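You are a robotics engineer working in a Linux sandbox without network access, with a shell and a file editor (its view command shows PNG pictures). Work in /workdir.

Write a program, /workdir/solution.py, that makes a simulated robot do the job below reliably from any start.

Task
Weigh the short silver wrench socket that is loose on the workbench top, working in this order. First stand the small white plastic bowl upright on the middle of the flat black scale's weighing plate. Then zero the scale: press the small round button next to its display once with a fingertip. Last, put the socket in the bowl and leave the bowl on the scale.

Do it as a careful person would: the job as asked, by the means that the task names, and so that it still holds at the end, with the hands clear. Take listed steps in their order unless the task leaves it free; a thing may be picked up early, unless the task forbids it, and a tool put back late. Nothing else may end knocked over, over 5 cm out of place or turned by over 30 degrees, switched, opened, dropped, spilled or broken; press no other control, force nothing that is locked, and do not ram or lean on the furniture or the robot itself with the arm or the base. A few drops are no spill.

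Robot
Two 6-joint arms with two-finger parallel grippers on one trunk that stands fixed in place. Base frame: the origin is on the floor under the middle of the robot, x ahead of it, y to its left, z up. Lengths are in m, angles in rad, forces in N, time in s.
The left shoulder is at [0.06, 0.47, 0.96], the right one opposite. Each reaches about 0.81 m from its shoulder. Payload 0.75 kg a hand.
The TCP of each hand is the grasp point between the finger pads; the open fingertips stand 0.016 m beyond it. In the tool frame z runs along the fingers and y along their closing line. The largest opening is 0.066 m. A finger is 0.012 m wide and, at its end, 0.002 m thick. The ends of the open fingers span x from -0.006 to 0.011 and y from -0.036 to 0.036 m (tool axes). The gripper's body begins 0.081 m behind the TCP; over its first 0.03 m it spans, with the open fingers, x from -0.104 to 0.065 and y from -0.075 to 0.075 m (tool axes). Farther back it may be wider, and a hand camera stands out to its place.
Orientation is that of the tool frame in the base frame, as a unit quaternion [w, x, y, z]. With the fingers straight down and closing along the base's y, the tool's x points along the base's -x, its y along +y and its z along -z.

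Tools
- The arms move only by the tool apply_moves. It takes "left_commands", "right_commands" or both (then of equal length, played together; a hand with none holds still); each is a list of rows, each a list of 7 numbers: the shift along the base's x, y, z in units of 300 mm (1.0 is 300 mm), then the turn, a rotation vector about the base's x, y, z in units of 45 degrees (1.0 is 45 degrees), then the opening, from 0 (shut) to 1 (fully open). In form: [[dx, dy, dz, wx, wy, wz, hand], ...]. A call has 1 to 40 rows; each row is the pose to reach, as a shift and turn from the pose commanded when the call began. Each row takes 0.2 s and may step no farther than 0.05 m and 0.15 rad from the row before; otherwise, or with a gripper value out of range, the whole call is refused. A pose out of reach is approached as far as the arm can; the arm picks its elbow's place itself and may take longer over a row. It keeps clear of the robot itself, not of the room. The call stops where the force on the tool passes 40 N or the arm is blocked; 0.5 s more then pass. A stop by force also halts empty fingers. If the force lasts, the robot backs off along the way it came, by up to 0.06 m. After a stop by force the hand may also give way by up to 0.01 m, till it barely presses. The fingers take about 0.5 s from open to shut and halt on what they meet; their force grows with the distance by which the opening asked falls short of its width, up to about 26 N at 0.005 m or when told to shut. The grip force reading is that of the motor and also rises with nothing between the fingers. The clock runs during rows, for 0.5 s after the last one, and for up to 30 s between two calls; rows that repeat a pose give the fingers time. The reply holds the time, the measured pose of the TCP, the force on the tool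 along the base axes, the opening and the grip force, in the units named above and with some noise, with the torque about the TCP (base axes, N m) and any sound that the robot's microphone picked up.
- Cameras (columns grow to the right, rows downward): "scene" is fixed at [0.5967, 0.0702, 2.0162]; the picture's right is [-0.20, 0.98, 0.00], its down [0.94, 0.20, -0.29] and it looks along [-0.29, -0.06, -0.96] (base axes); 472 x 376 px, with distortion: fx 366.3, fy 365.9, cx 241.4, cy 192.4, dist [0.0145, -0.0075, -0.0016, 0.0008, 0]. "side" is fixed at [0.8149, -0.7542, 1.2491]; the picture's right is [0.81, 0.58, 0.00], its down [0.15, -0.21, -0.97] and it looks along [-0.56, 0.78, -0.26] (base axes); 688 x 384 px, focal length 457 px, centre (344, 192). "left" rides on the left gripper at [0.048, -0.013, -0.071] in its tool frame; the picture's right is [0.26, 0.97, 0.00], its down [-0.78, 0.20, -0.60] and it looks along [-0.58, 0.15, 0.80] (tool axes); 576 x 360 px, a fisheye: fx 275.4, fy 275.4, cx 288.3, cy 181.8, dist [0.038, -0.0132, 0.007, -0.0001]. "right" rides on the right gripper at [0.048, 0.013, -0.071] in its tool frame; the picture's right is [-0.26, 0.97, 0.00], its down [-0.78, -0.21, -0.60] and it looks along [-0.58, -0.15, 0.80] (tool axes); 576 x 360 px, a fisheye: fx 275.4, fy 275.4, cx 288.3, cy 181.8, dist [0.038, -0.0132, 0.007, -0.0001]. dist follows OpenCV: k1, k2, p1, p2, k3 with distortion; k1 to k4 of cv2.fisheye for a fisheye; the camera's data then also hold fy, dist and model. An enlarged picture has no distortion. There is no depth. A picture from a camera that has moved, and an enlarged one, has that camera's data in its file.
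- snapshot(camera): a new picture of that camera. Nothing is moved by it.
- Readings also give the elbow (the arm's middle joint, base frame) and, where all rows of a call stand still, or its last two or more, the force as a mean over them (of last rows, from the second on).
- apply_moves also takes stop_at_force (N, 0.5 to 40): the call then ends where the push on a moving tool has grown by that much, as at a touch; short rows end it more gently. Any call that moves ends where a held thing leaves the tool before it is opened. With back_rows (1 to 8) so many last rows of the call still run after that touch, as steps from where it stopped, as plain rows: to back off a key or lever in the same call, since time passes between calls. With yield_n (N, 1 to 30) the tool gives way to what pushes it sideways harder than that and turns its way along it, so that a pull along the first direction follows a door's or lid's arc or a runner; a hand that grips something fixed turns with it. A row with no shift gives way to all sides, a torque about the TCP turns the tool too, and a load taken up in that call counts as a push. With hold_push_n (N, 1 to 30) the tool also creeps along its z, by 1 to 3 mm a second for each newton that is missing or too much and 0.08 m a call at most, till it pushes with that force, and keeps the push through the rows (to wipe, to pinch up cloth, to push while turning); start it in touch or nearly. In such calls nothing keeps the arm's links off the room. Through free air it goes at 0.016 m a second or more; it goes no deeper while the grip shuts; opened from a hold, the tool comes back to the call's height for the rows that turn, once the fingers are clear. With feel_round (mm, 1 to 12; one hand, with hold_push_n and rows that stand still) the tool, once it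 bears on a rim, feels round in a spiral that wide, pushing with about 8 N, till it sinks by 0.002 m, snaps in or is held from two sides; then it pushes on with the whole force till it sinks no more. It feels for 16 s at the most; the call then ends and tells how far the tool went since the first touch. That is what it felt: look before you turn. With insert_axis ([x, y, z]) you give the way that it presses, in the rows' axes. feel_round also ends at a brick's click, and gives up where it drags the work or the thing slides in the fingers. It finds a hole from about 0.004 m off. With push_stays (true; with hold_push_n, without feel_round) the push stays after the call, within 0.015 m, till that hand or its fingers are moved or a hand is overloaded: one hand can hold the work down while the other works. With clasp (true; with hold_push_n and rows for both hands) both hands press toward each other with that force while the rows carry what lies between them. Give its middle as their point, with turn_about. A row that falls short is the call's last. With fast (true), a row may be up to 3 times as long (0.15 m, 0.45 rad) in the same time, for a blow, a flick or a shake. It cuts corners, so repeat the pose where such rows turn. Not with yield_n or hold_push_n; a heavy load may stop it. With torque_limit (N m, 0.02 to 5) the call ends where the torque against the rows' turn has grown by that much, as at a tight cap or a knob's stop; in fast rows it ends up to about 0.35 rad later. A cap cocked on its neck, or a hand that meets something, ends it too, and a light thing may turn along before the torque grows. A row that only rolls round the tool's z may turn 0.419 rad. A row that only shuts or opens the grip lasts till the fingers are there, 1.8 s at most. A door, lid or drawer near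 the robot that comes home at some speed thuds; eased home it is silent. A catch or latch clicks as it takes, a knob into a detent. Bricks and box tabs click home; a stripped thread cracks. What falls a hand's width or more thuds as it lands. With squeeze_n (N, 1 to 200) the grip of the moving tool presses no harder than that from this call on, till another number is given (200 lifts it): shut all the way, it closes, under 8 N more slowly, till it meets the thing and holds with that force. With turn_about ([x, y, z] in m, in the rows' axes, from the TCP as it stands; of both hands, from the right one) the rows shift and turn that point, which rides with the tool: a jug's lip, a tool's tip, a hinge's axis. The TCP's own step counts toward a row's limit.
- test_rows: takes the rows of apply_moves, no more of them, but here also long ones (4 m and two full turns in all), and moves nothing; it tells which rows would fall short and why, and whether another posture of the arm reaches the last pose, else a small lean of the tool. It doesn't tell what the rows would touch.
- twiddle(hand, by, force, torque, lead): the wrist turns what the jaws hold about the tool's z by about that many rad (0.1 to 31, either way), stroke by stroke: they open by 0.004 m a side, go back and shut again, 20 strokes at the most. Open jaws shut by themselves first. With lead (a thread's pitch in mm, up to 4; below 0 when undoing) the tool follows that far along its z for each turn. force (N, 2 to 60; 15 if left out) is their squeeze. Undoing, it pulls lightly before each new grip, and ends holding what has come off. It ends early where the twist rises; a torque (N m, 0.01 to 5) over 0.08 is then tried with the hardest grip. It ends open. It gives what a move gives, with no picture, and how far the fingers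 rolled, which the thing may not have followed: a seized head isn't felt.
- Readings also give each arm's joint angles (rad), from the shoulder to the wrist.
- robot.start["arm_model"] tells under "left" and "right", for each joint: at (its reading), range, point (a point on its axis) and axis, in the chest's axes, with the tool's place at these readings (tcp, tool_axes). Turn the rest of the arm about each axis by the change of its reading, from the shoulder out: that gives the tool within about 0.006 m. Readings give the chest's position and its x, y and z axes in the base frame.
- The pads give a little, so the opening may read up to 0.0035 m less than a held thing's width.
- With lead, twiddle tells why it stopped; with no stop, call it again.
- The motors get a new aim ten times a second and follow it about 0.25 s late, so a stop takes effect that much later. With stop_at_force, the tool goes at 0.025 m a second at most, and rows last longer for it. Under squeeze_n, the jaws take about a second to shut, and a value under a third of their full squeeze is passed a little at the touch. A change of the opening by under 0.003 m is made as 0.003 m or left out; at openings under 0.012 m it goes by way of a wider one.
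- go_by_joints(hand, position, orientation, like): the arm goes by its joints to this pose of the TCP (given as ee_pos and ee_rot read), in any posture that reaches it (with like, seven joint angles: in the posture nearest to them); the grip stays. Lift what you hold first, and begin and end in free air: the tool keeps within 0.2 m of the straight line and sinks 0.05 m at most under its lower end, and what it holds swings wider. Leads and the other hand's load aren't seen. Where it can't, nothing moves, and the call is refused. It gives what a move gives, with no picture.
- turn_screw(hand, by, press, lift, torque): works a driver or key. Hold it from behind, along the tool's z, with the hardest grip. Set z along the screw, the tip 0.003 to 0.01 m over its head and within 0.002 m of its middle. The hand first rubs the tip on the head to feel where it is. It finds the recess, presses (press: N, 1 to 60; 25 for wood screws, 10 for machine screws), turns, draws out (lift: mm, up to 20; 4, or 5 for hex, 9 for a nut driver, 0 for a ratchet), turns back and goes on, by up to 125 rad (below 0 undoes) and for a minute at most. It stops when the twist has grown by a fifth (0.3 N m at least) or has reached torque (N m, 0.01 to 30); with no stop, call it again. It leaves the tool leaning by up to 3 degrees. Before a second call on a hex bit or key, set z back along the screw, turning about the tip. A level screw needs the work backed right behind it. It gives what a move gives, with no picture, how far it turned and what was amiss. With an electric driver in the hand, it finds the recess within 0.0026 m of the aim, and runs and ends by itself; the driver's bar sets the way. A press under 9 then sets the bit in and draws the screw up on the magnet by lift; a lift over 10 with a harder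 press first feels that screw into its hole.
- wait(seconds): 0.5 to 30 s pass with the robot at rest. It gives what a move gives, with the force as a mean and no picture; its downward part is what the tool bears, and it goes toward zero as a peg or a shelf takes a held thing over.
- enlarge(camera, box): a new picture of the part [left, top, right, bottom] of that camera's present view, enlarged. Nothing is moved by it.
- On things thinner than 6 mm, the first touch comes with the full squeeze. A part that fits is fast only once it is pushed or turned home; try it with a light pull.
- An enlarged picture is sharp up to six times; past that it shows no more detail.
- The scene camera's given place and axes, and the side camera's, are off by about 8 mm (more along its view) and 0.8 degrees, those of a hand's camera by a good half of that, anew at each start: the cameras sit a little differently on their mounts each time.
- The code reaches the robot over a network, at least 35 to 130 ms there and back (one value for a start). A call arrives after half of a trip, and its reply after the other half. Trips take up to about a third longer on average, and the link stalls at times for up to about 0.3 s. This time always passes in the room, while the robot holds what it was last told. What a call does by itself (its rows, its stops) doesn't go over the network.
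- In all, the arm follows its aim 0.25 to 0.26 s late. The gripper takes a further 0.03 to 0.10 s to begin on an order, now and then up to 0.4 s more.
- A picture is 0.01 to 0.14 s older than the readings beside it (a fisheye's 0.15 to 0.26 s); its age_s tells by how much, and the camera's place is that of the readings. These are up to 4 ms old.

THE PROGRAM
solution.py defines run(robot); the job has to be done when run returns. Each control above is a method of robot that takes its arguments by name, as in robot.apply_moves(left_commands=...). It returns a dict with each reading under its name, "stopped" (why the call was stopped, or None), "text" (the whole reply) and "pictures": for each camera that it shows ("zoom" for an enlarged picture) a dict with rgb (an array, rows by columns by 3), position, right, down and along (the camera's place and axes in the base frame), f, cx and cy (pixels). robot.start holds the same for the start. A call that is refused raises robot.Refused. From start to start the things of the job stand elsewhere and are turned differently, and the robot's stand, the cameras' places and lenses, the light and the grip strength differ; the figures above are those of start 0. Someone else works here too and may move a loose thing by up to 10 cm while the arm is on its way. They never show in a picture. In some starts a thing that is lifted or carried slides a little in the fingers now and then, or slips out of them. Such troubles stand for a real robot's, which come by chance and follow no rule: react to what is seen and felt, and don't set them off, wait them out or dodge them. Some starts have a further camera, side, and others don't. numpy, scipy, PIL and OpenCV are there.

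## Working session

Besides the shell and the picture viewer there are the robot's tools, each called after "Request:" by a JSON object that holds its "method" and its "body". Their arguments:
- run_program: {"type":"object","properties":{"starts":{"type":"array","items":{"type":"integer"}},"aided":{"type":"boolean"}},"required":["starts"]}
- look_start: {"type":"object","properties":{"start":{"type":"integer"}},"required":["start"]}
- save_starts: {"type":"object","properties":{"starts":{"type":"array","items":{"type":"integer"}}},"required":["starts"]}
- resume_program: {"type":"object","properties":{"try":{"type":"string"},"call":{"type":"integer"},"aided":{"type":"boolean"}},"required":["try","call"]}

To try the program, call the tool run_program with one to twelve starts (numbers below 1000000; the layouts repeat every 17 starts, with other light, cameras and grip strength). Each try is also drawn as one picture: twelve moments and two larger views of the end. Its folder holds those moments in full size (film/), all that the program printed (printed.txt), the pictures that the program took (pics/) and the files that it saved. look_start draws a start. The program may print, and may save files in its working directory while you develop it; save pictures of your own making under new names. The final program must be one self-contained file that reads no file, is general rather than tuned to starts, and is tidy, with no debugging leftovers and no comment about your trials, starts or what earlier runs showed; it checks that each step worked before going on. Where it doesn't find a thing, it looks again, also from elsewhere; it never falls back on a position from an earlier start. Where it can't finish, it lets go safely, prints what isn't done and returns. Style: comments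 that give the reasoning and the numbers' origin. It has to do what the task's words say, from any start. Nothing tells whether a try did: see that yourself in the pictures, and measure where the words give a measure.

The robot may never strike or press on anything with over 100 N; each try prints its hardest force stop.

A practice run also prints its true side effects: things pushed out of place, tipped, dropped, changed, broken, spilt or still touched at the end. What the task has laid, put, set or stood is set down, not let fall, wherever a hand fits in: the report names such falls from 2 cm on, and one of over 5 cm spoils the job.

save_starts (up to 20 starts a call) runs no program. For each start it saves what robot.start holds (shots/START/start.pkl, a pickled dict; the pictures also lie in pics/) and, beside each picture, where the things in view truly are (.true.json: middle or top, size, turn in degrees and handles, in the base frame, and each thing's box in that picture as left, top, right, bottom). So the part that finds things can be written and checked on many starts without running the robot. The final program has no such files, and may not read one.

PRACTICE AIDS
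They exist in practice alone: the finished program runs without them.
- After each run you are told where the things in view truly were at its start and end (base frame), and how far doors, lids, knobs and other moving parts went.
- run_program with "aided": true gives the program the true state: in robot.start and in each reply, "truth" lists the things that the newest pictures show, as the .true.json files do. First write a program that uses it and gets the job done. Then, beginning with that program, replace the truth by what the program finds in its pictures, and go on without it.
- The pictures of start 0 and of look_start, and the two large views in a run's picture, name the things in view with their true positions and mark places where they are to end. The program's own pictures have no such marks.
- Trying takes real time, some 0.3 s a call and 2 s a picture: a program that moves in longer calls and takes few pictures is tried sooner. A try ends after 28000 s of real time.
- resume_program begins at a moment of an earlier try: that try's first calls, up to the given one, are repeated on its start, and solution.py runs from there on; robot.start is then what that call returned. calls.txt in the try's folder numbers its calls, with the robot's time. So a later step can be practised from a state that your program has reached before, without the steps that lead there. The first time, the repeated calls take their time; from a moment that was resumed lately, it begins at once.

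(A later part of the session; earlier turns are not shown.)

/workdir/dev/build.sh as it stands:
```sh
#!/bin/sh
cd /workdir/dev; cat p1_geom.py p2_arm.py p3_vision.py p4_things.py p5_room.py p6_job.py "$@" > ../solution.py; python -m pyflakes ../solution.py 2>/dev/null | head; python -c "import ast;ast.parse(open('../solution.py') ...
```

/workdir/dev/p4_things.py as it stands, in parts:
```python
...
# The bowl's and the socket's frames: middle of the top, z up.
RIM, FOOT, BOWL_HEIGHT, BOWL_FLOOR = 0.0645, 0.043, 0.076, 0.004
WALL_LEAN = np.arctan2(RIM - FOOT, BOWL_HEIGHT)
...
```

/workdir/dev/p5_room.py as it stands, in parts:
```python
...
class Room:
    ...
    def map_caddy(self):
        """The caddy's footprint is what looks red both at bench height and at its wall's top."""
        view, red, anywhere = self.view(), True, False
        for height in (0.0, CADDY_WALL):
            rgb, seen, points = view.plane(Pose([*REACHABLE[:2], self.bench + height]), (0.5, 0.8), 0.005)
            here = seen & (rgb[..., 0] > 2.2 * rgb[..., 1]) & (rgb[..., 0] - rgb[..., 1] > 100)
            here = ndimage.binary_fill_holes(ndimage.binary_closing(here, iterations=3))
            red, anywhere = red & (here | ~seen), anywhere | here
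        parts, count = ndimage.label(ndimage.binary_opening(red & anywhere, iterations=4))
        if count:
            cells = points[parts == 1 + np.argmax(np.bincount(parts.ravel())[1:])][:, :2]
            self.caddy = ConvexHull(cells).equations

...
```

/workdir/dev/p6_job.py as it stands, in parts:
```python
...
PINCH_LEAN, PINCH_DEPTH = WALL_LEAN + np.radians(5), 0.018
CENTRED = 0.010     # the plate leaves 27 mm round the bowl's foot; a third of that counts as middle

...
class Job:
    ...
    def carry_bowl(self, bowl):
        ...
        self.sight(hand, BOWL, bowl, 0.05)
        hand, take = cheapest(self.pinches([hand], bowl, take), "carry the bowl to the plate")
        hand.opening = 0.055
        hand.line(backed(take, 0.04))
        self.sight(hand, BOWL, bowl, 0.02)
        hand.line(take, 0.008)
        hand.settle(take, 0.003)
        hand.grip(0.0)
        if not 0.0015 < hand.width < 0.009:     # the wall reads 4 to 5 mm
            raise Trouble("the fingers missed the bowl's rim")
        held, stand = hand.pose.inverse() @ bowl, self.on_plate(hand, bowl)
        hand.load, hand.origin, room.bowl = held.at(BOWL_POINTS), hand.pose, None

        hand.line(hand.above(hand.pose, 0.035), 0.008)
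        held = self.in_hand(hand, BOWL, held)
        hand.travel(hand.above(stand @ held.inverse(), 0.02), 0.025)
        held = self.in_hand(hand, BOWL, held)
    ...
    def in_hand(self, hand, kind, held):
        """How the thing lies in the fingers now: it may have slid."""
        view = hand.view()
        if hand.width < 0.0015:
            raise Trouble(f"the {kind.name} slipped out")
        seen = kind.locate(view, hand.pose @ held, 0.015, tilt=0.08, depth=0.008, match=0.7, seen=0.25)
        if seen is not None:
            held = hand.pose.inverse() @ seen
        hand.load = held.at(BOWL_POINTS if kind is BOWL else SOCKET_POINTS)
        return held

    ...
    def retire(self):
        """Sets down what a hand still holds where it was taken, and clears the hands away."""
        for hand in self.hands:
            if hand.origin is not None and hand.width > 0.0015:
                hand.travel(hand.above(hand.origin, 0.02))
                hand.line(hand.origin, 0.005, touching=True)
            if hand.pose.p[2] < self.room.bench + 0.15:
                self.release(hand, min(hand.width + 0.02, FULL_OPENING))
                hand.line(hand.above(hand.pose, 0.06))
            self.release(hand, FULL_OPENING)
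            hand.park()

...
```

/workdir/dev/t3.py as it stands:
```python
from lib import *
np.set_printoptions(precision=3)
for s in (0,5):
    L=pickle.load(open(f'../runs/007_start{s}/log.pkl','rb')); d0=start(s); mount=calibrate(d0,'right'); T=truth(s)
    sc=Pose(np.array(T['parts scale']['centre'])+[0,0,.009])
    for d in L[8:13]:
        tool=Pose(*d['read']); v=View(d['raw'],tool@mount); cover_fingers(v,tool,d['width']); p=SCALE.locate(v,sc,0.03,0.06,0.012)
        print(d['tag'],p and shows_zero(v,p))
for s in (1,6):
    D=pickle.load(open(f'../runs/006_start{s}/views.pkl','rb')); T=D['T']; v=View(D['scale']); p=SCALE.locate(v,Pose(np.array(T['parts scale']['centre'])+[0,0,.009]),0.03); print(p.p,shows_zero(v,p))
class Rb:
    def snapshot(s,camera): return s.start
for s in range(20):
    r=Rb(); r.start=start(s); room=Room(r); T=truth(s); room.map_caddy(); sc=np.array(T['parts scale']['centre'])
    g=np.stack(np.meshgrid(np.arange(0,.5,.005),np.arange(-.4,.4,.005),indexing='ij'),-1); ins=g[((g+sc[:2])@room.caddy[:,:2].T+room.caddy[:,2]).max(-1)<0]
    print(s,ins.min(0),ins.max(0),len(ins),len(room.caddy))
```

View /workdir/m.png

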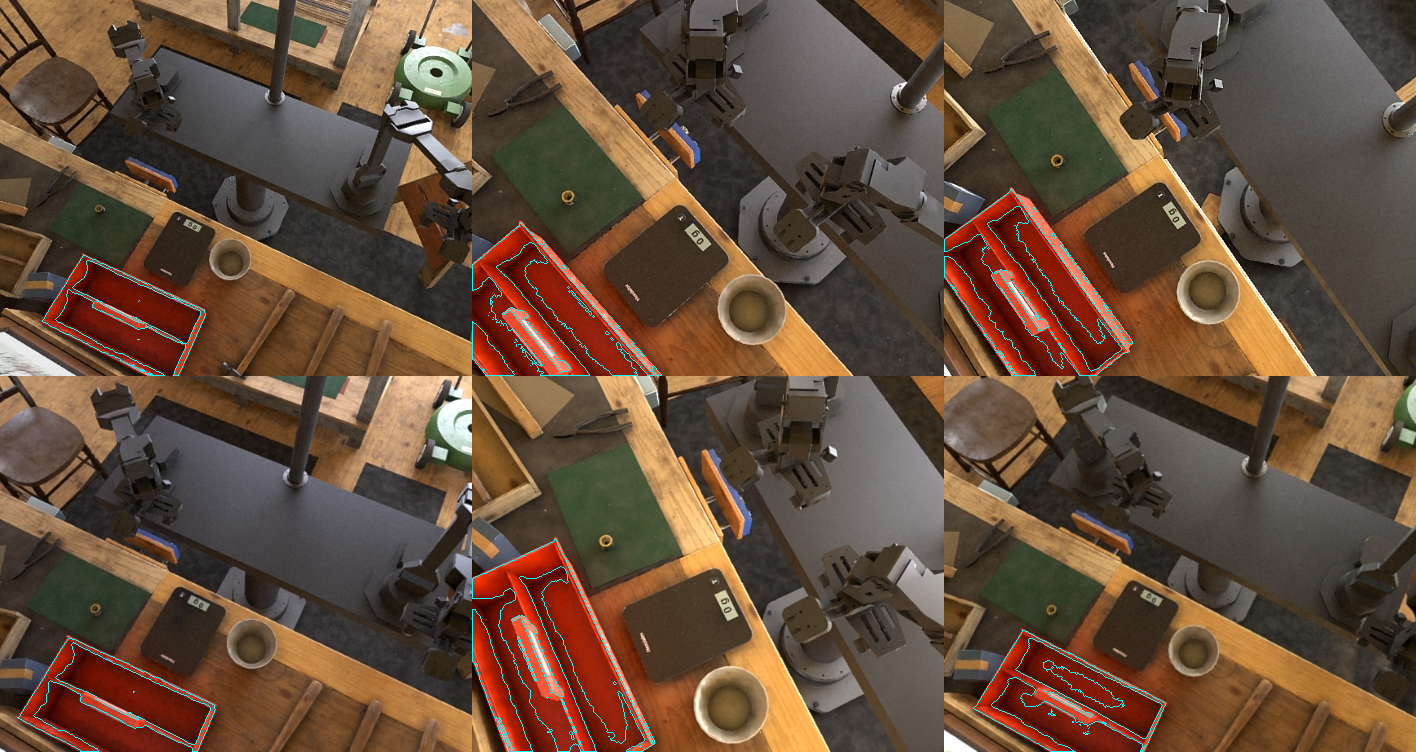

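Request:
{"method": "run_program", "body": {"starts": [0], "aided": true}}

```text
start 0: the program ran to its end; ended at 96 s after 69 calls; force stops 0; side effects: none; picture: runs/008_start0/film.png
truly, at the start (base frame, m): plastic bowl middle [0.417, 0.069, 0.938], turned -72.0 degrees; parts scale pan top [0.488, -0.11, 0.918], turned -90.0 degrees; parts scale tare button middle [0.384, -0.165, 0.919], slid to -0.0 (shut 0.0, open 0.002); socket middle [0.533, -0.36, 0.92], turned 90.0 degrees; parts scale middle [0.47, -0.11, 0.909], turned -90.0 degrees; woodworking vise jaw middle [0.275, -0.37, 0.835], slid to 0.0 (shut -0.12, open 0.044); green mat middle [0.515, -0.41, 0.904], turned -90.0 degrees; ball-peen hammer middle [0.568, 0.425, 0.913], turned -6.0 degrees
truly, at the end (base frame, m): plastic bowl middle [0.495, -0.106, 0.956], turned -89.0 degrees; parts scale pan top [0.488, -0.11, 0.918], turned -90.0 degrees; parts scale tare button middle [0.384, -0.165, 0.919], slid to -0.0 (shut 0.0, open 0.002); socket middle [0.501, -0.104, 0.936], turned 118.0 degrees; woodworking vise jaw middle [0.275, -0.37, 0.835], slid to 0.0 (shut -0.12, open 0.044); pliers jaw middle [0.473, -0.623, 0.908], turned to 0.0 degrees (shut 0.0, open 28.0); green mat middle [0.515, -0.41, 0.904], turned -90.0 degrees; combination pliers middle [0.475, -0.643, 0.908], turned -8.0 degrees; woodworking vise handle middle [0.222, -0.374, 0.741], turned to 0.0 degrees (shut 0.0, open 360.0)
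truly, parts that move: parts scale tare button slides from 0 (shut) to 2 (open) mm: -0 at the start, -0 to 2 on the way, -0 at the end; woodworking vise jaw slides from -120 (shut) to 44 (open) mm: 0 at the start, 0 to 0 on the way, 0 at the end; pliers jaw turns from 0 (shut) to 28 (open) degrees: 0 at the start, 0 to 0 on the way, 0 at the end; woodworking vise handle turns from 0 (shut) to 360 (open) degrees: 0 at the start, 0 to 0 on the way, 0 at the end; right top bench drawer slides from 0 (shut) to 451 (open) mm: 0 at the start, 0 to 0 on the way, 0 at the end
Done: the socket is in the bowl on the zeroed scale.
```

```bash
cd /workdir; cat runs/008_start0/log.txt | cut -c1-190
```

```text
  0.0 calib left True 0.97
  1.2   move#1 l to [ 259.9  470.  1160.1] lean 0 bend 1.48 err [-2.1  1.   4.9] top 1.160 F [9.6 1.3 8.2] w 0.0659
  1.2 calib right True 0.96
  4.3   move#2 r to [ 259.9 -470.  1160.1] lean 0 bend 1.48 err [ 0.2 -0.6  7.7] top 1.170 F [10.5  1.3  9. ] w 0.0659
  4.3   locate#4 scale scene OK seen 1.00 match 0.96 -guess [-1.6 -0.8 -7.2] tilt 1.4 -true [ 0.4  1.2 -7.2] 0
  4.3 find scale [ 470.4 -108.8  910.8]
  4.3 caddy 148.49123091397527
  4.3   locate#6 scale scene OK seen 1.00 match 0.96 -guess [0.4 0.2 1.5] tilt 1.3 -true [ 0.8  1.4 -5.7] 0
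  4.3 find scale [ 470.7 -108.8  910.8]
  4.3   locate#8 bowl scene OK seen 1.00 match 0.94 -guess [ 5.1 -1.4 20. ] tilt 0.1 -true [ 2.7  0.6 12.9] 0
  4.3 find bowl [416.2  69.6 968.8]
  4.3 off centre 192.3 [-72.4 178.1]
  4.3 plan carry the bowl to the plate ['right'] 0.1s
 10.3   move#9 r to [ 419.7  -22.6 1041.3] lean 21 bend 0.52 err [ -8.6   0.8 -10.8] top 1.171 F [-14.8 -16.9  -6.1] w 0.0659
 11.3   locate#11 bowl hand OK seen 0.68 match 0.95 -guess [ 0.9 -4.4  7.4] tilt 1.3 -true [ 0.2 -3.8  0.2] 0
 11.3   adjust r [-0.7  3.2 -9.2] [1.2 0.3 0. ]
 11.3 plan carry the bowl to the plate ['right'] 0.1s
 12.9   move#12 r to [ 419.7   -8.4 1003.9] lean 21 bend 0.54 err [ 0.1  0.8 -0.7] top 1.021 F [-15.4 -17.   -4.8] w 0.0551
 14.0   locate#14 bowl hand OK seen 0.62 match 0.95 -guess [-0.4  0.4 -0.5] tilt 0.8 -true [-1.2  0.9 -7.7] 0
 14.0   adjust r [ 0.2  2.8 -8.7] [ 1.2  1.  -0. ]
 16.2   move#15 r to [419.7   5.8 966.5] lean 21 bend 0.62 err [ 0.5 -0.5 -1.6] top 1.004 F [4.8 3.5 7.4] w 0.0551
 16.2   settle [ 0.5 -0.5 -1.6]
 17.6   grip 0.0 0.0018
 19.5   move#17 r to [413.3  -2.4 996.9] lean 21 bend 0.59 err [-0.8  1.2 -6.7] top 0.997 F [-0.3 -0.6 -9. ] w 0.0018
 20.6   locate#19 bowl hand OK seen 0.32 match 1.00 -guess [-0.4 -6.1  4.6] tilt 3.5 -true [ 0.3 -3.  -6.2] 5
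 24.2   move#20 r to [ 476.3 -166.   999.6] lean 17 bend 1.03 err [1.4 0.1 5.5] top 1.036 F [19.6 13.3  5.2] w 0.0018
 25.3   locate#22 bowl hand OK seen 0.32 match 1.00 -guess [ 0.2  0.1 -1.2] tilt 1.4 -true [-2.2  0.1 -8.4] 2
 27.0   move#23 r to [ 476.1 -166.2  989.5] lean 16 bend 1.07 err [-0.9 -0.6  1.7] top 1.005 F [19.3 11.   3.5] w 0.0018
 28.9   settle [-0.6  0.7 -0.8]
 30.4   move#26 r to [ 476.1 -166.2  979.5] lean 16 bend 1.09 err [1.6 0.4 1.2] top 0.989 F [ 8.4  4.3 12.8] w 0.0018
 32.4   grip 0.03 0.0299
 34.6   move#28 r to [ 472.2 -181.5 1038.4] lean 17 bend 0.99 err [ 0.4  0.5 -3.3] top 1.038 F [-0.8  1.1 -8.6] w 0.0299
 38.3   move#29 r to [ 260.1 -467.2 1151.4] lean 2 bend 1.48 err [-2.7 -1.5 12. ] top 1.151 F [11.5  0.   9.9] w 0.0659
 38.3   locate#30 scale scene OK seen 1.00 match 0.95 -guess [-0.2  0.   0.1] tilt 1.4 -true [ 0.5  1.2 -7.1] 0
 38.3 find scale [ 470.5 -108.8  910.8]
 38.3   locate#31 bowl scene OK seen 1.00 match 1.00 -guess [ 7.9  4.7 19.1] tilt 0.1 -true [ 3.5  5.2 11.9] 0
 38.3 find bowl [ 494.6 -107.1  986.8]
 38.3 off centre 6.3 [6.2 1.4]
 38.3 plan reach the button ['right'] 0.1s
 42.4   move#32 r to [ 387.8 -165.6  990. ] lean 5 bend 1.26 err [-7.   1.8 -9.8] top 1.163 F [-10.4 -11.4  -4.4] w 0.0000
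 43.5   locate#34 scale hand OK seen 0.62 match 0.97 -guess [0.6 1.  0.8] tilt 0.3 -true [ 1.1  2.2 -6.3] 0
 43.5   adjust r [ 0.5  0.9 -9.1] [0.9 1.2 0.8]
 45.2   move#35 r to [ 387.8 -165.6  950. ] lean 5 bend 1.36 err [-1.3  1.4 -0.1] top 0.980 F [2.  3.6 7. ] w 0.0000
 46.2   locate#37 scale hand OK seen 0.65 match 0.94 -guess [-0.1  0.8 -0.5] tilt 0.2 -true [ 0.4  2.  -7.7] 0
 46.2   adjust r [ 0.7  0.3 -8.3] [0.8 1.3 0.7]
 46.2   zero? False
 47.9   move#38 r to [ 387.8 -165.6  937. ] lean 5 bend 1.39 err [ 0.2 -0.3 -1. ] top 0.950 F [1.9 2.6 7.1] w 0.0000
 47.9   settle [ 0.2 -0.3 -1. ]
 49.5   move#39 r to [ 387.8 -165.6  925. ] lean 5 bend 1.41 err [-0.1 -0.3  2.6] top 0.936 F [ 3.4  2.7 12.2] w 0.0000
 51.6   move#40 r to [ 387.8 -165.6  960. ] lean 5 bend 1.34 err [ 0.5 -0.3  0.9] top 0.960 F [-0.8 -0.3 -9. ] w 0.0000
 52.7   locate#42 scale hand OK seen 0.63 match 0.97 -guess [-0.3 -0.2 -0. ] tilt 0.3 -true [ 0.2  0.9 -7.2] 0
 52.7   adjust r [ 0.7  0.7 -8.5] [0.7 1.1 0.6]
 52.7   zero? True
 54.6   move#43 r to [ 388.3 -165.2 1001.3] lean 5 bend 1.23 err [ 1.4  0.2 -0.5] top 1.001 F [-1.3 -0.8 -9.1] w 0.0000
 58.3   move#44 r to [ 260.6 -469.3 1151.6] lean 1 bend 1.48 err [-0.4 -1.1  6.4] top 1.152 F [10.   1.2  9. ] w 0.0659
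 58.3   locate#46 socket scene OK seen 1.00 match 0.86 -guess [-0.3  2.3  7.4] tilt 0.0 -true [ 4.7  2.3 -5.8] 0
 58.3 find socket [ 537.3 -360.6  920.8]
 58.3 plan reach the socket ['right'] 0.0s
 62.4   move#47 r to [ 527.2 -362.9 1003.9] lean 15 bend 1.26 err [-5.1  3.8 -5.9] top 1.158 F [-11.4  -4.1  -1.5] w 0.0659
 63.5   locate#49 socket hand OK seen 1.00 match 0.93 -guess [-6.   0.2  6.4] tilt 0.8 -true [-1.8 -0.4 -6.8] 0
 63.5   adjust r [  6.7   0.5 -14.9] [0.7 1.1 0.6]
 65.2   move#50 r to [ 532.2 -361.7  956.6] lean 15 bend 1.37 err [ 0.   1.1 -2.1] top 0.991 F [2.6 0.9 6.9] w 0.0659
 66.2   locate#52 socket hand OK seen 1.00 match 1.00 -guess [ 1.   0.9 -1.5] tilt 0.8 -true [  5.2   0.3 -14.6] 0
 66.2   adjust r [  5.8  -0.4 -13.5] [0.7 1.1 0.6]
 68.5   move#53 r to [ 537.3 -360.6  925.3] lean 15 bend 1.41 err [-1.4  1.1 -0.7] top 0.956 F [ 1.2 -0.8  6. ] w 0.0500
 68.5   settle [-1.4  1.1 -0.7]
 69.7   grip 0.0 0.0259
 71.2   move#55 r to [ 536.  -359.6  944.3] lean 15 bend 1.37 err [ 1.   1.5 -2.1] top 0.944 F [  0.8   0.2 -10. ] w 0.0259
 72.3   locate#57 socket hand OK seen 0.79 match 1.00 -guess [ 2.   1.6 -1.3] tilt 0.9 -true [  6.2   0.5 -15. ] 0
 72.3 plan reach into the bowl [0.0] 0.2s
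 77.1   move#58 r to [ 476.5 -122.6 1039.8] lean 10 bend 0.59 err [-2.1  1.2  3.4] top 1.063 F [-8.1 -7.9 -1.5] w 0.0259
 78.2   locate#60 bowl hand OK seen 0.71 match 1.00 -guess [ 2.7 -3.9 -4.6] tilt 1.7 -true [  4.4  -2.  -11.8] 0
 78.2   adjust r [ 1.7  2.3 -9.6] [ 1.9 -0.3  0.7]
 79.3   locate#62 socket hand NONE seen 0.79 match 0.67 -guess [-0.1 -0.  -0. ] tilt 3.5 -true [ 3.9  2.7 -9.8] 5
 79.3 plan reach into the bowl [0.0] 0.2s
 82.8   move#63 r to [ 500.3 -102.   963.8] lean 10 bend 0.57 err [-0.8  1.6 -3.3] top 1.046 F [-21.7 -18.2  -6.9] w 0.0259
 84.7   settle [1.7 0.3 3. ]
 86.7   move#66 r to [504.6 -98.4 948.8] lean 10 bend 0.57 err [-2.3 -3.4 -2.8] top 0.967 F [ 3.9  1.6 10.1] w 0.0256
 88.1   grip 0.033600000000000005 0.0338
 91.4   move#68 r to [ 471.9 -127.3 1035.8] lean 9 bend 0.59 err [-2.1 -2.4 -7.9] top 1.036 F [-0.5 -0.3 -9. ] w 0.0338
 95.6   move#69 r to [ 261.6 -467.7 1150.5] lean 2 bend 1.48 err [-5.  -2.4  7.4] top 1.153 F [9.6 1.6 9.5] w 0.0659
 95.6 PRINT Done: the socket is in the bowl on the zeroed scale.
 95.6 END 69 calls 22 pictures
```

View /workdir/runs/008_start0/film.png

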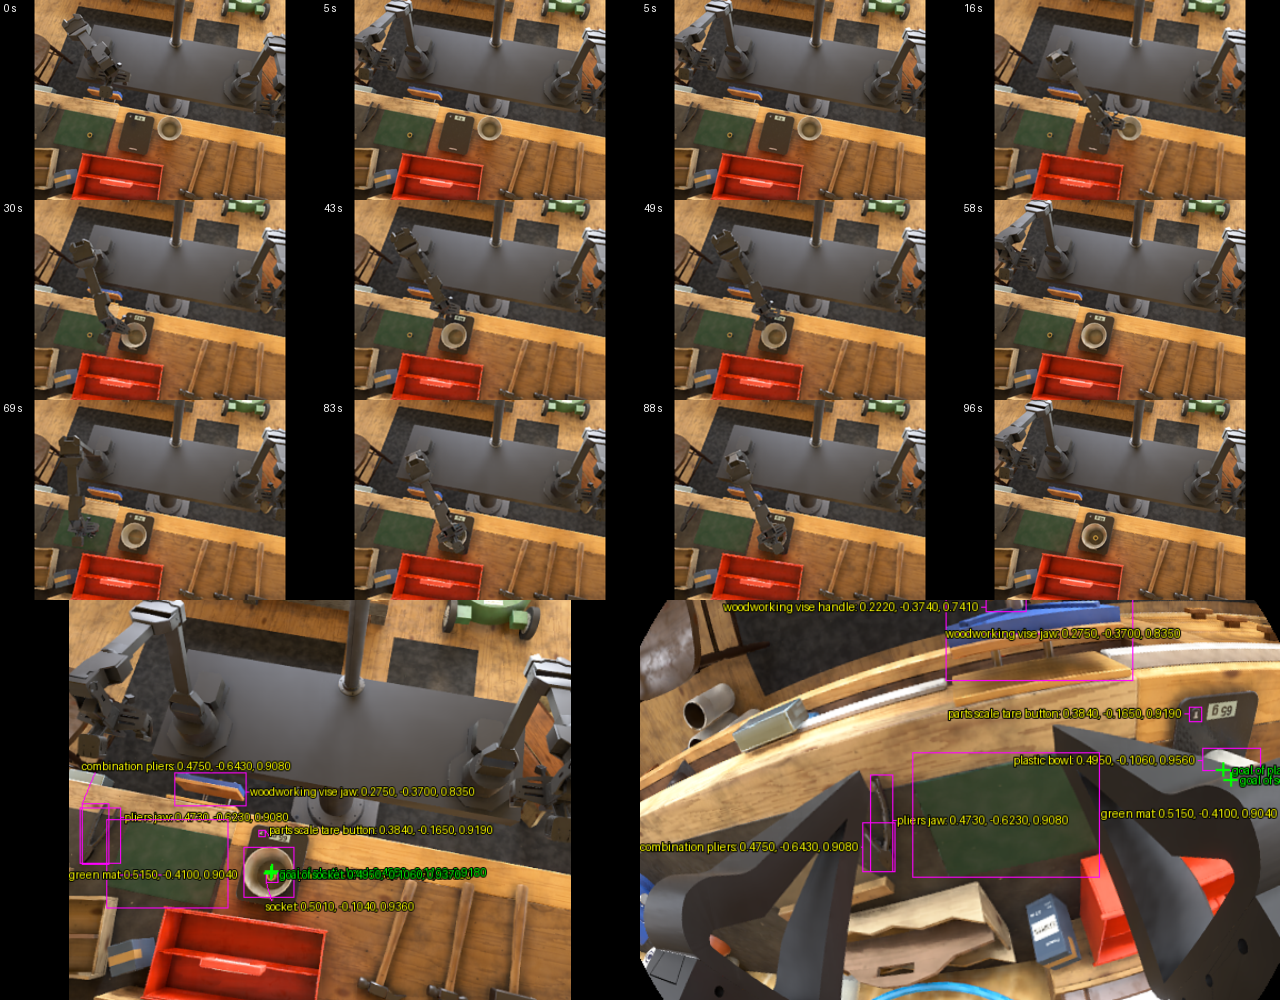

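```bash
cd /workdir/dev; python - <<'E'
s=open('p5_room.py').read()
s=s.replace("""            here = seen & (rgb[..., 0] > 2.2 * rgb[..., 1]) & (rgb[..., 0] - rgb[..., 1] > 100)
""","""            r, g, b = np.moveaxis(rgb, 2, 0)
            here = seen & (r > 1.8 * g + 15) & (g - b < 0.2 * (r - b))     # redder than any wood
""")
open('p5_room.py','w').write(s)
s=open('p6_job.py').read()
s=s.replace("if not 0.0015 < hand.width < 0.009:     # the wall reads 4 to 5 mm","if not EMPTY < hand.width < 0.009:").replace("hand.width < 0.0015","hand.width < EMPTY").replace("hand.width > 0.0015","hand.width > EMPTY")
s=s.replace("CENTRED = ","EMPTY = 0.0006     # shut fingers read 0; on the bowl's wall, 1.5 to 5 mm\nCENTRED = ")
open('p6_job.py','w').write(s)
s=open('p4_things.py').read()
s=s.replace("= 0.0645, 0.043","= 0.065, 0.043")
open('p4_things.py','w').write(s)
E
python t3.py | tail -20; ./build.sh dbg.py
```

```text
0 [ 0.15  -0.215] [0.365 0.185] 2972 20
1 [ 0.16  -0.215] [0.445 0.19 ] 3985 19
2 [ 0.15 -0.21] [0.37  0.185] 3076 14
3 [ 0.145 -0.23 ] [0.37  0.175] 3494 17
4 [ 0.15  -0.225] [0.335 0.18 ] 2810 17
5 [ 0.165 -0.215] [0.385 0.19 ] 3431 16
6 [ 0.155 -0.23 ] [0.36 0.24] 3147 13
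7 [ 0.145 -0.2  ] [0.37 0.2 ] 3475 15
8 [ 0.18 -0.28] [0.43  0.115] 2539 18
9 [ 0.165 -0.215] [0.39  0.195] 3552 17
10 [ 0.135 -0.215] [0.345 0.19 ] 2848 16
11 [ 0.195 -0.22 ] [0.385 0.185] 3007 18
12 [ 0.165 -0.215] [0.38 0.19] 3445 16
13 [ 0.15  -0.215] [0.37 0.19] 3408 16
14 [ 0.17  -0.215] [0.39  0.255] 3410 15
15 [ 0.16  -0.215] [0.41  0.265] 4108 19
16 [ 0.14 -0.22] [0.365 0.185] 3432 16
17 [ 0.155 -0.25 ] [0.41 0.19] 3700 16
18 [ 0.155 -0.235] [0.38 0.17] 3017 17
19 [ 0.18  -0.275] [0.42 0.17] 3395 18
```

Request:
{"method": "run_program", "body": {"starts": [1,2,3,4,5,7], "aided": true}}

```text
start 1: the program ran to its end; ended at 142 s after 98 calls; force stops 0; side effects: none; picture: runs/009_start1/film.png
truly, at the start (base frame, m): plastic bowl middle [0.431, 0.132, 0.938], turned 100.0 degrees; parts scale pan top [0.488, -0.06, 0.918], turned -90.0 degrees; parts scale tare button middle [0.384, -0.115, 0.919], slid to -0.0 (shut 0.0, open 0.002); socket middle [0.532, -0.309, 0.92], turned 131.0 degrees; parts scale middle [0.47, -0.06, 0.909], turned -90.0 degrees; woodworking vise jaw middle [0.275, -0.32, 0.835], slid to 0.0 (shut -0.12, open 0.044); green mat middle [0.515, -0.36, 0.904], turned -90.0 degrees
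truly, at the end (base frame, m): plastic bowl middle [0.497, -0.054, 0.956], turned 65.0 degrees; parts scale pan top [0.488, -0.06, 0.918], turned -90.0 degrees; parts scale tare button middle [0.384, -0.115, 0.919], slid to -0.0 (shut 0.0, open 0.002); socket middle [0.502, -0.049, 0.936], turned 156.0 degrees; pliers jaw middle [0.473, -0.573, 0.908], turned to 0.0 degrees (shut 0.0, open 28.0); combination pliers middle [0.475, -0.593, 0.908], turned -8.0 degrees; woodworking vise jaw middle [0.275, -0.32, 0.835], slid to 0.0 (shut -0.12, open 0.044); green mat middle [0.515, -0.36, 0.904], turned -90.0 degrees
truly, parts that move: parts scale tare button slides from 0 (shut) to 2 (open) mm: -0 at the start, -0 to 2 on the way, -0 at the end; woodworking vise jaw slides from -120 (shut) to 44 (open) mm: 0 at the start, 0 to 0 on the way, 0 at the end; pliers jaw turns from 0 (shut) to 28 (open) degrees: 0 at the start, 0 to 0 on the way, 0 at the end; right top bench drawer slides from 0 (shut) to 451 (open) mm: 0 at the start, 0 to 0 on the way, 0 at the end; woodworking vise handle turns from 0 (shut) to 360 (open) degrees: 0 at the start, 0 to 0 on the way, 0 at the end
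Done: the socket is in the bowl on the zeroed scale.

start 2: the program ran to its end; ended at 97 s after 69 calls; force stops 0; side effects: none; picture: runs/009_start2/film.png
truly, at the start (base frame, m): plastic bowl middle [0.464, 0.12, 0.938], turned -99.0 degrees; parts scale pan top [0.488, -0.06, 0.918], turned -90.0 degrees; parts scale tare button middle [0.384, -0.115, 0.919], slid to -0.0 (shut 0.0, open 0.002); socket middle [0.551, -0.286, 0.92], turned 62.0 degrees; parts scale middle [0.47, -0.06, 0.909], turned -90.0 degrees; woodworking vise jaw middle [0.275, -0.32, 0.835], slid to 0.0 (shut -0.12, open 0.044); green mat middle [0.515, -0.36, 0.904], turned -90.0 degrees; ball-peen hammer middle [0.568, 0.475, 0.913], turned -6.0 degrees
truly, at the end (base frame, m): plastic bowl middle [0.486, -0.061, 0.956], turned -110.0 degrees; parts scale pan top [0.488, -0.06, 0.918], turned -90.0 degrees; parts scale tare button middle [0.384, -0.115, 0.919], slid to -0.0 (shut 0.0, open 0.002); socket middle [0.495, -0.054, 0.936], turned 86.0 degrees; pliers jaw middle [0.473, -0.573, 0.908], turned to 0.0 degrees (shut 0.0, open 28.0); combination pliers middle [0.475, -0.593, 0.908], turned -8.0 degrees; woodworking vise jaw middle [0.275, -0.32, 0.835], slid to 0.0 (shut -0.12, open 0.044); green mat middle [0.515, -0.36, 0.904], turned -90.0 degrees
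truly, parts that move: parts scale tare button slides from 0 (shut) to 2 (open) mm: -0 at the start, -0 to 2 on the way, -0 at the end; woodworking vise jaw slides from -120 (shut) to 44 (open) mm: 0 at the start, 0 to 0 on the way, 0 at the end; pliers jaw turns from 0 (shut) to 28 (open) degrees: 0 at the start, 0 to 0 on the way, 0 at the end; right top bench drawer slides from 0 (shut) to 451 (open) mm: 0 at the start, 0 to 0 on the way, 0 at the end; woodworking vise handle turns from 0 (shut) to 360 (open) degrees: 0 at the start, 0 to 0 on the way, 0 at the end
Done: the socket is in the bowl on the zeroed scale.

start 3: the program ran to its end; ended at 171 s after 148 calls; force stops 0; side effects: none; picture: runs/009_start3/film.png
truly, at the start (base frame, m): plastic bowl middle [0.512, 0.129, 0.938], turned -105.0 degrees; parts scale pan top [0.588, -0.06, 0.918], turned -90.0 degrees; parts scale tare button middle [0.484, -0.115, 0.919], slid to -0.0 (shut 0.0, open 0.002); socket middle [0.661, -0.343, 0.92], turned -164.0 degrees; woodworking vise jaw middle [0.375, -0.32, 0.835], slid to 0.0 (shut -0.12, open 0.044); parts scale middle [0.57, -0.06, 0.909], turned -90.0 degrees; green mat middle [0.615, -0.36, 0.904], turned -90.0 degrees; woodworking vise handle middle [0.322, -0.324, 0.741], turned to 0.0 degrees (shut 0.0, open 360.0)
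truly, at the end (base frame, m): plastic bowl middle [0.579, -0.061, 0.956], turned -124.0 degrees; parts scale pan top [0.587, -0.06, 0.918], turned -90.0 degrees; parts scale tare button middle [0.483, -0.114, 0.919], slid to -0.0 (shut 0.0, open 0.002); socket middle [0.661, -0.343, 0.92], turned -164.0 degrees; woodworking vise jaw middle [0.375, -0.32, 0.835], slid to 0.0 (shut -0.12, open 0.044); pliers jaw middle [0.573, -0.573, 0.908], turned to 0.0 degrees (shut 0.0, open 28.0); combination pliers middle [0.575, -0.593, 0.908], turned -8.0 degrees; woodworking vise handle middle [0.322, -0.324, 0.741], turned to 0.0 degrees (shut 0.0, open 360.0); green mat middle [0.615, -0.36, 0.904], turned -90.0 degrees
truly, parts that move: parts scale tare button slides from 0 (shut) to 2 (open) mm: -0 at the start, -0 to 2 on the way, -0 at the end; woodworking vise jaw slides from -120 (shut) to 44 (open) mm: 0 at the start, 0 to 0 on the way, 0 at the end; woodworking vise handle turns from 0 (shut) to 360 (open) degrees: 0 at the start, 0 to 0 on the way, 0 at the end; pliers jaw turns from 0 (shut) to 28 (open) degrees: 0 at the start, 0 to 0 on the way, 0 at the end; right top bench drawer slides from 0 (shut) to 451 (open) mm: 0 at the start, 0 to 0 on the way, 0 at the end
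Trying again: the bowl is not where it was.
Trying again: the socket is not to be seen.
Trying again: the socket is not to be seen.
Trying again: the socket is not to be seen.
Not done: putting the socket in the bowl (the socket is not to be seen).

start 4: the program ran to its end; ended at 130 s after 118 calls; force stops 0; side effects: socket was let fall 3 cm into its place; picture: runs/009_start4/film.png
truly, at the start (base frame, m): plastic bowl middle [0.461, 0.274, 0.938], turned -172.0 degrees; parts scale pan top [0.488, 0.09, 0.918], turned -90.0 degrees; parts scale tare button middle [0.384, 0.035, 0.919], slid to -0.0 (shut 0.0, open 0.002); socket middle [0.568, -0.161, 0.92], turned 19.0 degrees; combination pliers middle [0.475, -0.443, 0.908], turned -8.0 degrees; pliers jaw middle [0.473, -0.423, 0.908], turned to 0.0 degrees (shut 0.0, open 28.0); parts scale middle [0.47, 0.09, 0.909], turned -90.0 degrees; green mat middle [0.515, -0.21, 0.904], turned -90.0 degrees; sandpaper sheet middle [0.612, -0.627, 0.903], its own corners [[0.482, -0.541, 0.903], [0.622, -0.783, 0.903], [0.743, -0.713, 0.903], [0.603, -0.471, 0.903]], 100% lying open; wooden lath middle [0.63, -0.61, 0.913], turned -78.0 degrees; woodworking vise jaw middle [0.275, -0.17, 0.835], slid to 0.0 (shut -0.12, open 0.044)
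truly, at the end (base frame, m): plastic bowl middle [0.485, 0.089, 0.956], turned 166.0 degrees; parts scale pan top [0.488, 0.09, 0.918], turned -90.0 degrees; parts scale tare button middle [0.384, 0.035, 0.919], slid to -0.0 (shut 0.0, open 0.002); socket middle [0.579, -0.193, 0.919], turned 38.0 degrees; pliers jaw middle [0.473, -0.423, 0.908], turned to 0.0 degrees (shut 0.0, open 28.0); combination pliers middle [0.475, -0.443, 0.908], turned -8.0 degrees; woodworking vise jaw middle [0.275, -0.17, 0.835], slid to 0.0 (shut -0.12, open 0.044); green mat middle [0.515, -0.21, 0.904], turned -90.0 degrees
truly, parts that move: parts scale tare button slides from 0 (shut) to 2 (open) mm: -0 at the start, -0 to 2 on the way, -0 at the end; pliers jaw turns from 0 (shut) to 28 (open) degrees: 0 at the start, 0 to 0 on the way, 0 at the end; woodworking vise jaw slides from -120 (shut) to 44 (open) mm: 0 at the start, 0 to 0 on the way, 0 at the end; right top bench drawer slides from 0 (shut) to 451 (open) mm: 0 at the start, 0 to 0 on the way, 0 at the end; woodworking vise handle turns from 0 (shut) to 360 (open) degrees: 0 at the start, 0 to 0 on the way, 0 at the end
Trying again: the right arm was stopped: stopped in row 5 (right hand): the held thing left the tool; the commanded pose is now the measured one.
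Trying again: the socket is not to be seen.
Trying again: the socket is not to be seen.
Not done: putting the socket in the bowl (the socket is not to be seen).

start 5: the program ran to its end; ended at 142 s after 99 calls; force stops 0; side effects: none; picture: runs/009_start5/film.png
truly, at the start (base frame, m): plastic bowl middle [0.477, 0.134, 0.938], turned 83.0 degrees; parts scale pan top [0.538, -0.06, 0.918], turned -90.0 degrees; parts scale tare button middle [0.434, -0.115, 0.919], slid to -0.0 (shut 0.0, open 0.002); socket middle [0.613, -0.349, 0.92], turned -170.0 degrees; parts scale middle [0.52, -0.06, 0.909], turned -90.0 degrees; woodworking vise jaw middle [0.325, -0.32, 0.835], slid to 0.0 (shut -0.12, open 0.044)
truly, at the end (base frame, m): plastic bowl middle [0.544, -0.058, 0.956], turned 69.0 degrees; parts scale pan top [0.538, -0.06, 0.918], turned -90.0 degrees; parts scale tare button middle [0.434, -0.115, 0.919], slid to -0.0 (shut 0.0, open 0.002); socket middle [0.554, -0.047, 0.936], turned -143.0 degrees; parts scale middle [0.52, -0.06, 0.909], turned -90.0 degrees; woodworking vise jaw middle [0.325, -0.32, 0.835], slid to 0.0 (shut -0.12, open 0.044); pliers jaw middle [0.523, -0.573, 0.908], turned to 0.0 degrees (shut 0.0, open 28.0); combination pliers middle [0.525, -0.593, 0.908], turned -8.0 degrees; claw hammer middle [0.641, 0.316, 0.912], turned -10.0 degrees; green mat middle [0.565, -0.36, 0.904], turned -90.0 degrees; tool caddy middle [0.775, -0.074, 0.995], turned -87.0 degrees
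truly, parts that move: parts scale tare button slides from 0 (shut) to 2 (open) mm: -0 at the start, -0 to 2 on the way, -0 at the end; woodworking vise jaw slides from -120 (shut) to 44 (open) mm: 0 at the start, 0 to 0 on the way, 0 at the end; pliers jaw turns from 0 (shut) to 28 (open) degrees: 0 at the start, 0 to 0 on the way, 0 at the end; right top bench drawer slides from 0 (shut) to 451 (open) mm: 0 at the start, 0 to 0 on the way, 0 at the end; woodworking vise handle turns from 0 (shut) to 360 (open) degrees: 0 at the start, 0 to 0 on the way, 0 at the end
Done: the socket is in the bowl on the zeroed scale.

start 7: the program ran to its end; ended at 103 s after 71 calls; force stops 0; side effects: none; picture: runs/009_start7/film.png
truly, at the start (base frame, m): plastic bowl middle [0.54, 0.066, 0.938], turned 167.0 degrees; parts scale pan top [0.538, -0.11, 0.918], turned -90.0 degrees; parts scale tare button middle [0.434, -0.165, 0.919], slid to -0.0 (shut 0.0, open 0.002); socket middle [0.602, -0.416, 0.92], turned -126.0 degrees; parts scale middle [0.52, -0.11, 0.909], turned -90.0 degrees; woodworking vise jaw middle [0.325, -0.37, 0.835], slid to 0.0 (shut -0.12, open 0.044); green mat middle [0.565, -0.41, 0.904], turned -90.0 degrees
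truly, at the end (base frame, m): plastic bowl middle [0.541, -0.11, 0.956], turned 153.0 degrees; parts scale pan top [0.538, -0.11, 0.918], turned -90.0 degrees; parts scale tare button middle [0.434, -0.165, 0.919], slid to -0.0 (shut 0.0, open 0.002); socket middle [0.554, -0.1, 0.936], turned -96.0 degrees; woodworking vise jaw middle [0.325, -0.37, 0.835], slid to 0.0 (shut -0.12, open 0.044); pliers jaw middle [0.523, -0.623, 0.908], turned to 0.0 degrees (shut 0.0, open 28.0); green mat middle [0.565, -0.41, 0.904], turned -90.0 degrees; combination pliers middle [0.525, -0.643, 0.908], turned -8.0 degrees; woodworking vise handle middle [0.272, -0.374, 0.741], turned to 0.0 degrees (shut 0.0, open 360.0)
truly, parts that move: parts scale tare button slides from 0 (shut) to 2 (open) mm: -0 at the start, -0 to 2 on the way, -0 at the end; woodworking vise jaw slides from -120 (shut) to 44 (open) mm: 0 at the start, 0 to 0 on the way, 0 at the end; pliers jaw turns from 0 (shut) to 28 (open) degrees: 0 at the start, 0 to 0 on the way, 0 at the end; woodworking vise handle turns from 0 (shut) to 360 (open) degrees: 0 at the start, 0 to 0 on the way, 0 at the end; right top bench drawer slides from 0 (shut) to 451 (open) mm: 0 at the start, 0 to 0 on the way, 0 at the end
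Done: the socket is in the bowl on the zeroed scale.
```

```bash
cd /workdir; for s in 1 5; do echo "== $s"; grep -v "find scale\|locate#[0-9]* scale scene\|settle\|adjust" runs/009_start$s/log.txt | awk '/reach the button/{exit} {print}' | sed 's/ F \[[^]]*\]//; s/  */ /g' | cut -c1-150; done
```

```text
== 1
 0.0 calib left True 0.95
 4.1 move#1 l to [ 259.9 469.9 1159.9] lean 0 bend 1.48 err [-1.6 2.7 10.2] top 1.190 w 0.0660
 4.1 calib right True 0.96
 8.0 move#2 r to [ 259.9 -470.1 1159.9] lean 0 bend 1.48 err [-2.4 -1.5 8.7] top 1.181 w 0.0660
 8.0 caddy 153.11421253957315
 8.0 locate#8 bowl scene OK seen 1.00 match 0.91 -guess [-0.4 0.8 9. ] tilt 0.5 -true [ 4.8 -4.4 8.9] 0
 8.0 find bowl [437.1 131.4 976. ]
 8.0 off centre 199.4 [-57.6 190.9]
 8.0 plan carry the bowl to the plate ['left'] 0.1s
 12.8 move#9 l to [ 373.7 199.7 1048.2] lean 21 bend 1.52 err [-15.2 -6.1 -8.8] top 1.170 w 0.0660
 14.0 locate#11 bowl hand OK seen 0.60 match 0.98 -guess [-11.3 6.4 -4.9] tilt 4.8 -true [-5.2 5.8 -4.9] 0
 14.0 plan carry the bowl to the plate ['left'] 0.1s
 15.9 move#12 l to [ 383.9 189.5 1010.9] lean 21 bend 1.56 err [ 0.7 -0.7 -2.2] top 1.039 w 0.0550
 17.0 locate#14 bowl hand OK seen 0.54 match 0.96 -guess [-0.6 -1.5 1.4] tilt 1.3 -true [ 5.5 -2.1 1.4] 0
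 19.4 move#15 l to [394.1 179.3 973.6] lean 21 bend 1.61 err [1.6 2.6 1.7] top 1.008 w 0.0550
 22.9 grip 0.0 0.0041
 24.9 move#19 l to [ 391.2 180.8 1007.6] lean 21 bend 1.53 err [ 1. -1.1 -0.4] top 1.008 w 0.0041
 26.0 locate#21 bowl hand OK seen 0.29 match 0.73 -guess [-0.5 -8.7 -1.9] tilt 4.6 -true [10.5 -7.6 -6.2] 5
 30.0 move#22 l to [ 452.7 11.3 1017.5] lean 17 bend 0.30 err [-2.4 -1. -1.1] top 1.053 w 0.0041
 31.2 locate#24 bowl hand NONE seen 0.19 match 1.00 -guess [-3.8 10.4 5.1] tilt 2.1 -true [8.8 2. 0.1] 2
 32.8 move#25 l to [ 458.7 4.9 1005.5] lean 17 bend 0.22 err [ 1. -0.7 -12.1] top 1.013 w 0.0041
 36.5 move#28 l to [458.7 4.9 995.5] lean 17 bend 0.32 err [-3.9 3.9 -3.5] top 0.995 w 0.0043
 37.7 grip 0.03 0.0305
 39.9 move#30 l to [ 448.5 24.2 1044.2] lean 14 bend 0.00 err [-12.8 14. -63. ] top 1.044 w 0.0305
 45.0 move#31 l to [ 267.2 463.9 1159.5] lean 3 bend 1.48 err [3.6 2.5 8.8] top 1.165 w 0.0660
 45.0 locate#33 bowl scene NONE seen 1.00 match 0.36 -guess [ 27.2 -34.2 17.9] tilt 0.1 -true [ 57.9 -114.7 17.9] 0
 45.0 locate#35 bowl scene OK seen 1.00 match 1.00 -guess [-0.1 -6.8 24.4] tilt 0.2 -true [ 4.7 -1.8 6.3] 0
 45.0 find bowl [469.8 21.2 994. ]
 45.0 off centre 84.6 [-24.9 80.8]
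 45.0 plan carry the bowl to the plate ['right'] 0.1s
 51.4 move#36 r to [ 378.9 0.5 1066.2] lean 21 bend 0.41 err [-14.1 4.4 -12.6] top 1.176 w 0.0660
 52.5 locate#38 bowl hand OK seen 0.91 match 0.98 -guess [-9.6 1. -0.6] tilt 1.4 -true [-3.8 1.2 -0.6] 0
 52.5 plan carry the bowl to the plate ['right'] 0.1s
 54.4 move#39 r to [ 392.9 4.2 1028.9] lean 21 bend 0.61 err [ 0.5 4.6 -5.7] top 1.054 w 0.0550
 55.5 locate#41 bowl hand OK seen 0.88 match 0.96 -guess [-0.5 0. -0.4] tilt 0.1 -true [ 5.3 0.2 -0.5] 0
 57.7 move#42 r to [406.8 8. 991.6] lean 21 bend 0.67 err [-0.4 -2.2 -1.6] top 1.023 w 0.0550
 59.1 grip 0.0 0.0019
 61.1 move#44 r to [ 404.7 1.8 1024.6] lean 21 bend 0.59 err [ 1.1 1.2 12.1] top 1.025 w 0.0019
 62.2 locate#46 bowl hand OK seen 0.53 match 0.92 -guess [-3.2 -7.1 4.5] tilt 4.5 -true [ 3.7 -2.4 0.8] 6
 64.0 move#47 r to [ 433.8 -61.5 1007.9] lean 18 bend 0.81 err [-2.4 -0.8 -4.9] top 1.038 w 0.0019
 65.2 locate#49 bowl hand OK seen 0.54 match 0.98 -guess [-1.3 -0.1 -0.9] tilt 1.7 -true [4.8 0.1 0.7] 1
 66.5 move#50 r to [435. -61.5 998.8] lean 16 bend 0.79 err [ 0.6 -1.4 4.6] top 1.003 w 0.0019
 69.2 move#52 r to [435. -61.5 988.8] lean 16 bend 0.83 err [ 2.1 -1. 2. ] top 0.999 w 0.0019
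 70.4 grip 0.03 0.03
 72.6 move#54 r to [ 420. -64.1 1046.4] lean 16 bend 0.69 err [ 3. -1. -0.9] top 1.046 w 0.0300
 77.5 move#55 r to [ 269.3 -469.8 1160.3] lean 1 bend 1.48 err [-2.7 -4.1 5.1] top 1.161 w 0.0660
 77.5 locate#57 bowl scene OK seen 1.00 match 1.00 -guess [ 1.2 -2.1 7.5] tilt 0.2 -true [ 4.8 -1.7 7.5] 0
 77.5 find bowl [497.4 -60. 994. ]
 77.5 off centre 2.9 [ 2.8 -0.5]
== 5
 0.0 calib left True 0.95
 4.0 move#1 l to [ 260.1 469.8 1159.8] lean 0 bend 1.48 err [-1.8 3.1 11. ] top 1.187 w 0.0661
 4.0 calib right True 1.00
 7.9 move#2 r to [ 260.1 -470.2 1159.8] lean 0 bend 1.48 err [-3.1 -1.6 8.6] top 1.181 w 0.0661
 7.9 caddy 152.52332469157247
 7.9 locate#8 bowl scene OK seen 1.00 match 0.97 -guess [3.1 1.5 8. ] tilt 0.4 -true [ 7.8 -2.5 -0.2] 0
 7.9 find bowl [486.9 134.5 967.8]
 7.9 off centre 202.4 [-64. 192.]
 7.9 plan carry the bowl to the plate ['left'] 0.1s
 16.9 move#10 l to [ 428.5 212.7 1033.5] lean 29 bend 1.55 err [-15.1 -6.1 -11.4] top 1.171 w 0.0661
 17.9 locate#12 bowl hand OK seen 0.52 match 0.98 -guess [39. 26.3 -1.2] tilt 2.8 -true [-2.1 4.8 -9.4] 0
 17.9 plan carry the bowl to the plate ['left'] 0.0s
 20.4 move#13 l to [437.4 199.3 994.1] lean 36 bend 1.56 err [-1. -1.5 0.9] top 1.017 w 0.0551
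 21.5 locate#15 bowl hand OK seen 0.86 match 0.99 -guess [ 1.6 3.8 -0.4] tilt 1.0 -true [-39.6 -17.7 -8.6] 0
 23.9 move#16 l to [460. 192.4 961.8] lean 36 bend 1.52 err [-0. 1.7 0.8] top 0.994 w 0.0551
 25.2 grip 0.0 0.003
 27.2 move#18 l to [460.4 193.6 997.5] lean 36 bend 1.44 err [ 0.5 0.5 -4.3] top 0.997 w 0.0030
 28.2 locate#20 bowl hand OK seen 0.51 match 0.98 -guess [-3.1 6.8 9.3] tilt 6.4 -true [-45.5 -15.2 -7.2] 8
 31.2 CALL 21 apply_moves None ['left hand out of reach, approached as far as the arm can: row 11 (row 11: the arm is stretched; short by 0.004 m and 
 31.2 move#21 l to [530.8 3.9 998.5] lean 33 bend 0.00 err [-11.9 34.5 19.7] top 1.024 w 0.0030
 32.2 locate#23 bowl hand OK seen 0.51 match 1.00 -guess [0.5 0. 0.2] tilt 2.2 -true [-44.6 -19.1 -7.5] 3
 35.5 move#24 l to [535.2 -0.9 987.8] lean 31 bend 0.00 err [-23.5 32.9 -6.4] top 1.024 w 0.0027
 42.5 move#27 l to [535.2 -0.9 977.8] lean 31 bend 0.00 err [-41.4 40.2 3. ] top 0.979 w 0.0034
 43.7 grip 0.03 0.0304
 46.0 CALL 29 apply_moves None ['left hand out of reach, approached as far as the arm can: row 9 (row 9: the arm is stretched; short by 0.006 m and 0.
 46.0 move#29 l to [ 467.7 40.5 1006.3] lean 23 bend 0.26 err [-12.7 12.2 43.3] top 1.006 w 0.0304
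 47.3 CALL 30 apply_moves None ['left hand out of reach, approached as far as the arm can: row 1 (row 1: the arm is stretched; short by 0.024 m and 0.
 49.8 move#31 l to [ 216.8 440.4 1154.4] lean 3 bend 1.48 err [ 149.1 -340.2 -118.2] top 1.173 w 0.0661
 49.8 locate#33 bowl scene NONE seen 1.00 match 0.29 -guess [-18.9 18.3 7. ] tilt 0.2 -true [-13. -47.2 -1.2] 0
 49.8 locate#35 bowl scene OK seen 1.00 match 0.97 -guess [-3.3 -4.6 26. ] tilt 0.3 -true [ 8.2 0.4 -0.2] 0
 49.8 find bowl [555.9 10.4 985.8]
 49.8 off centre 68.3 [ 5. 68.2]
 49.8 plan carry the bowl to the plate ['right'] 0.1s
 55.4 move#36 r to [ 492.5 -57.9 1058.1] lean 21 bend 0.33 err [ -9.2 8.6 -14.5] top 1.177 w 0.0661
 56.4 locate#38 bowl hand OK seen 0.66 match 0.98 -guess [-12.8 -6.4 7. ] tilt 2.5 -true [-1.9 -4. -1.2] 0
 56.4 plan carry the bowl to the plate ['right'] 0.1s
 57.8 move#39 r to [ 502.7 -47.7 1020.8] lean 21 bend 0.44 err [-0.1 1. 0.6] top 1.035 w 0.0551
 58.8 locate#41 bowl hand OK seen 0.61 match 0.93 -guess [-0.3 0.1 0.2] tilt 0.4 -true [10.6 2.5 -8. ] 0
 61.3 move#42 r to [512.9 -37.5 983.5] lean 21 bend 0.48 err [ 0.8 -0.2 -4.4] top 1.020 w 0.0551
 64.6 grip 0.0 0.0034
 66.7 move#46 r to [ 499.9 -48.5 1019.5] lean 21 bend 0.49 err [-1. -0. 0.8] top 1.020 w 0.0034
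 67.8 locate#48 bowl hand OK seen 0.44 match 1.00 -guess [ 0.9 -6.3 3.7] tilt 5.0 -true [ 9.3 -0.6 -9.6] 5
 69.3 move#49 r to [ 502.5 -96.6 1006.1] lean 16 bend 0.67 err [ 1.3 -0. 0.3] top 1.023 w 0.0030
 70.4 locate#51 bowl hand OK seen 0.44 match 1.00 -guess [ 0. -0.4 -0. ] tilt 1.1 -true [10.6 2.2 -9.1] 1
 71.9 move#52 r to [502.5 -96.2 994.7] lean 16 bend 0.70 err [ 0.1 -0.7 3.7] top 1.007 w 0.0030
 74.2 move#54 r to [502.5 -96.2 984.7] lean 16 bend 0.74 err [ 0. -0.2 1.2] top 0.993 w 0.0030
 75.3 grip 0.03 0.03
 77.5 move#56 r to [ 488.4 -105.9 1043.7] lean 16 bend 0.65 err [0.3 0.1 1.6] top 1.044 w 0.0300
 81.9 move#57 r to [ 271.2 -463.5 1150.8] lean 2 bend 1.48 err [-1.5 -1.1 14.5] top 1.153 w 0.0661
 81.9 locate#59 bowl scene OK seen 1.00 match 1.00 -guess [-1.6 -1.3 8.5] tilt 0.2 -true [9.3 0.9 0.4] 0
 81.9 find bowl [552.1 -57.6 985.8]
 81.9 off centre 1.2 [ 1.2 -0. ]
```

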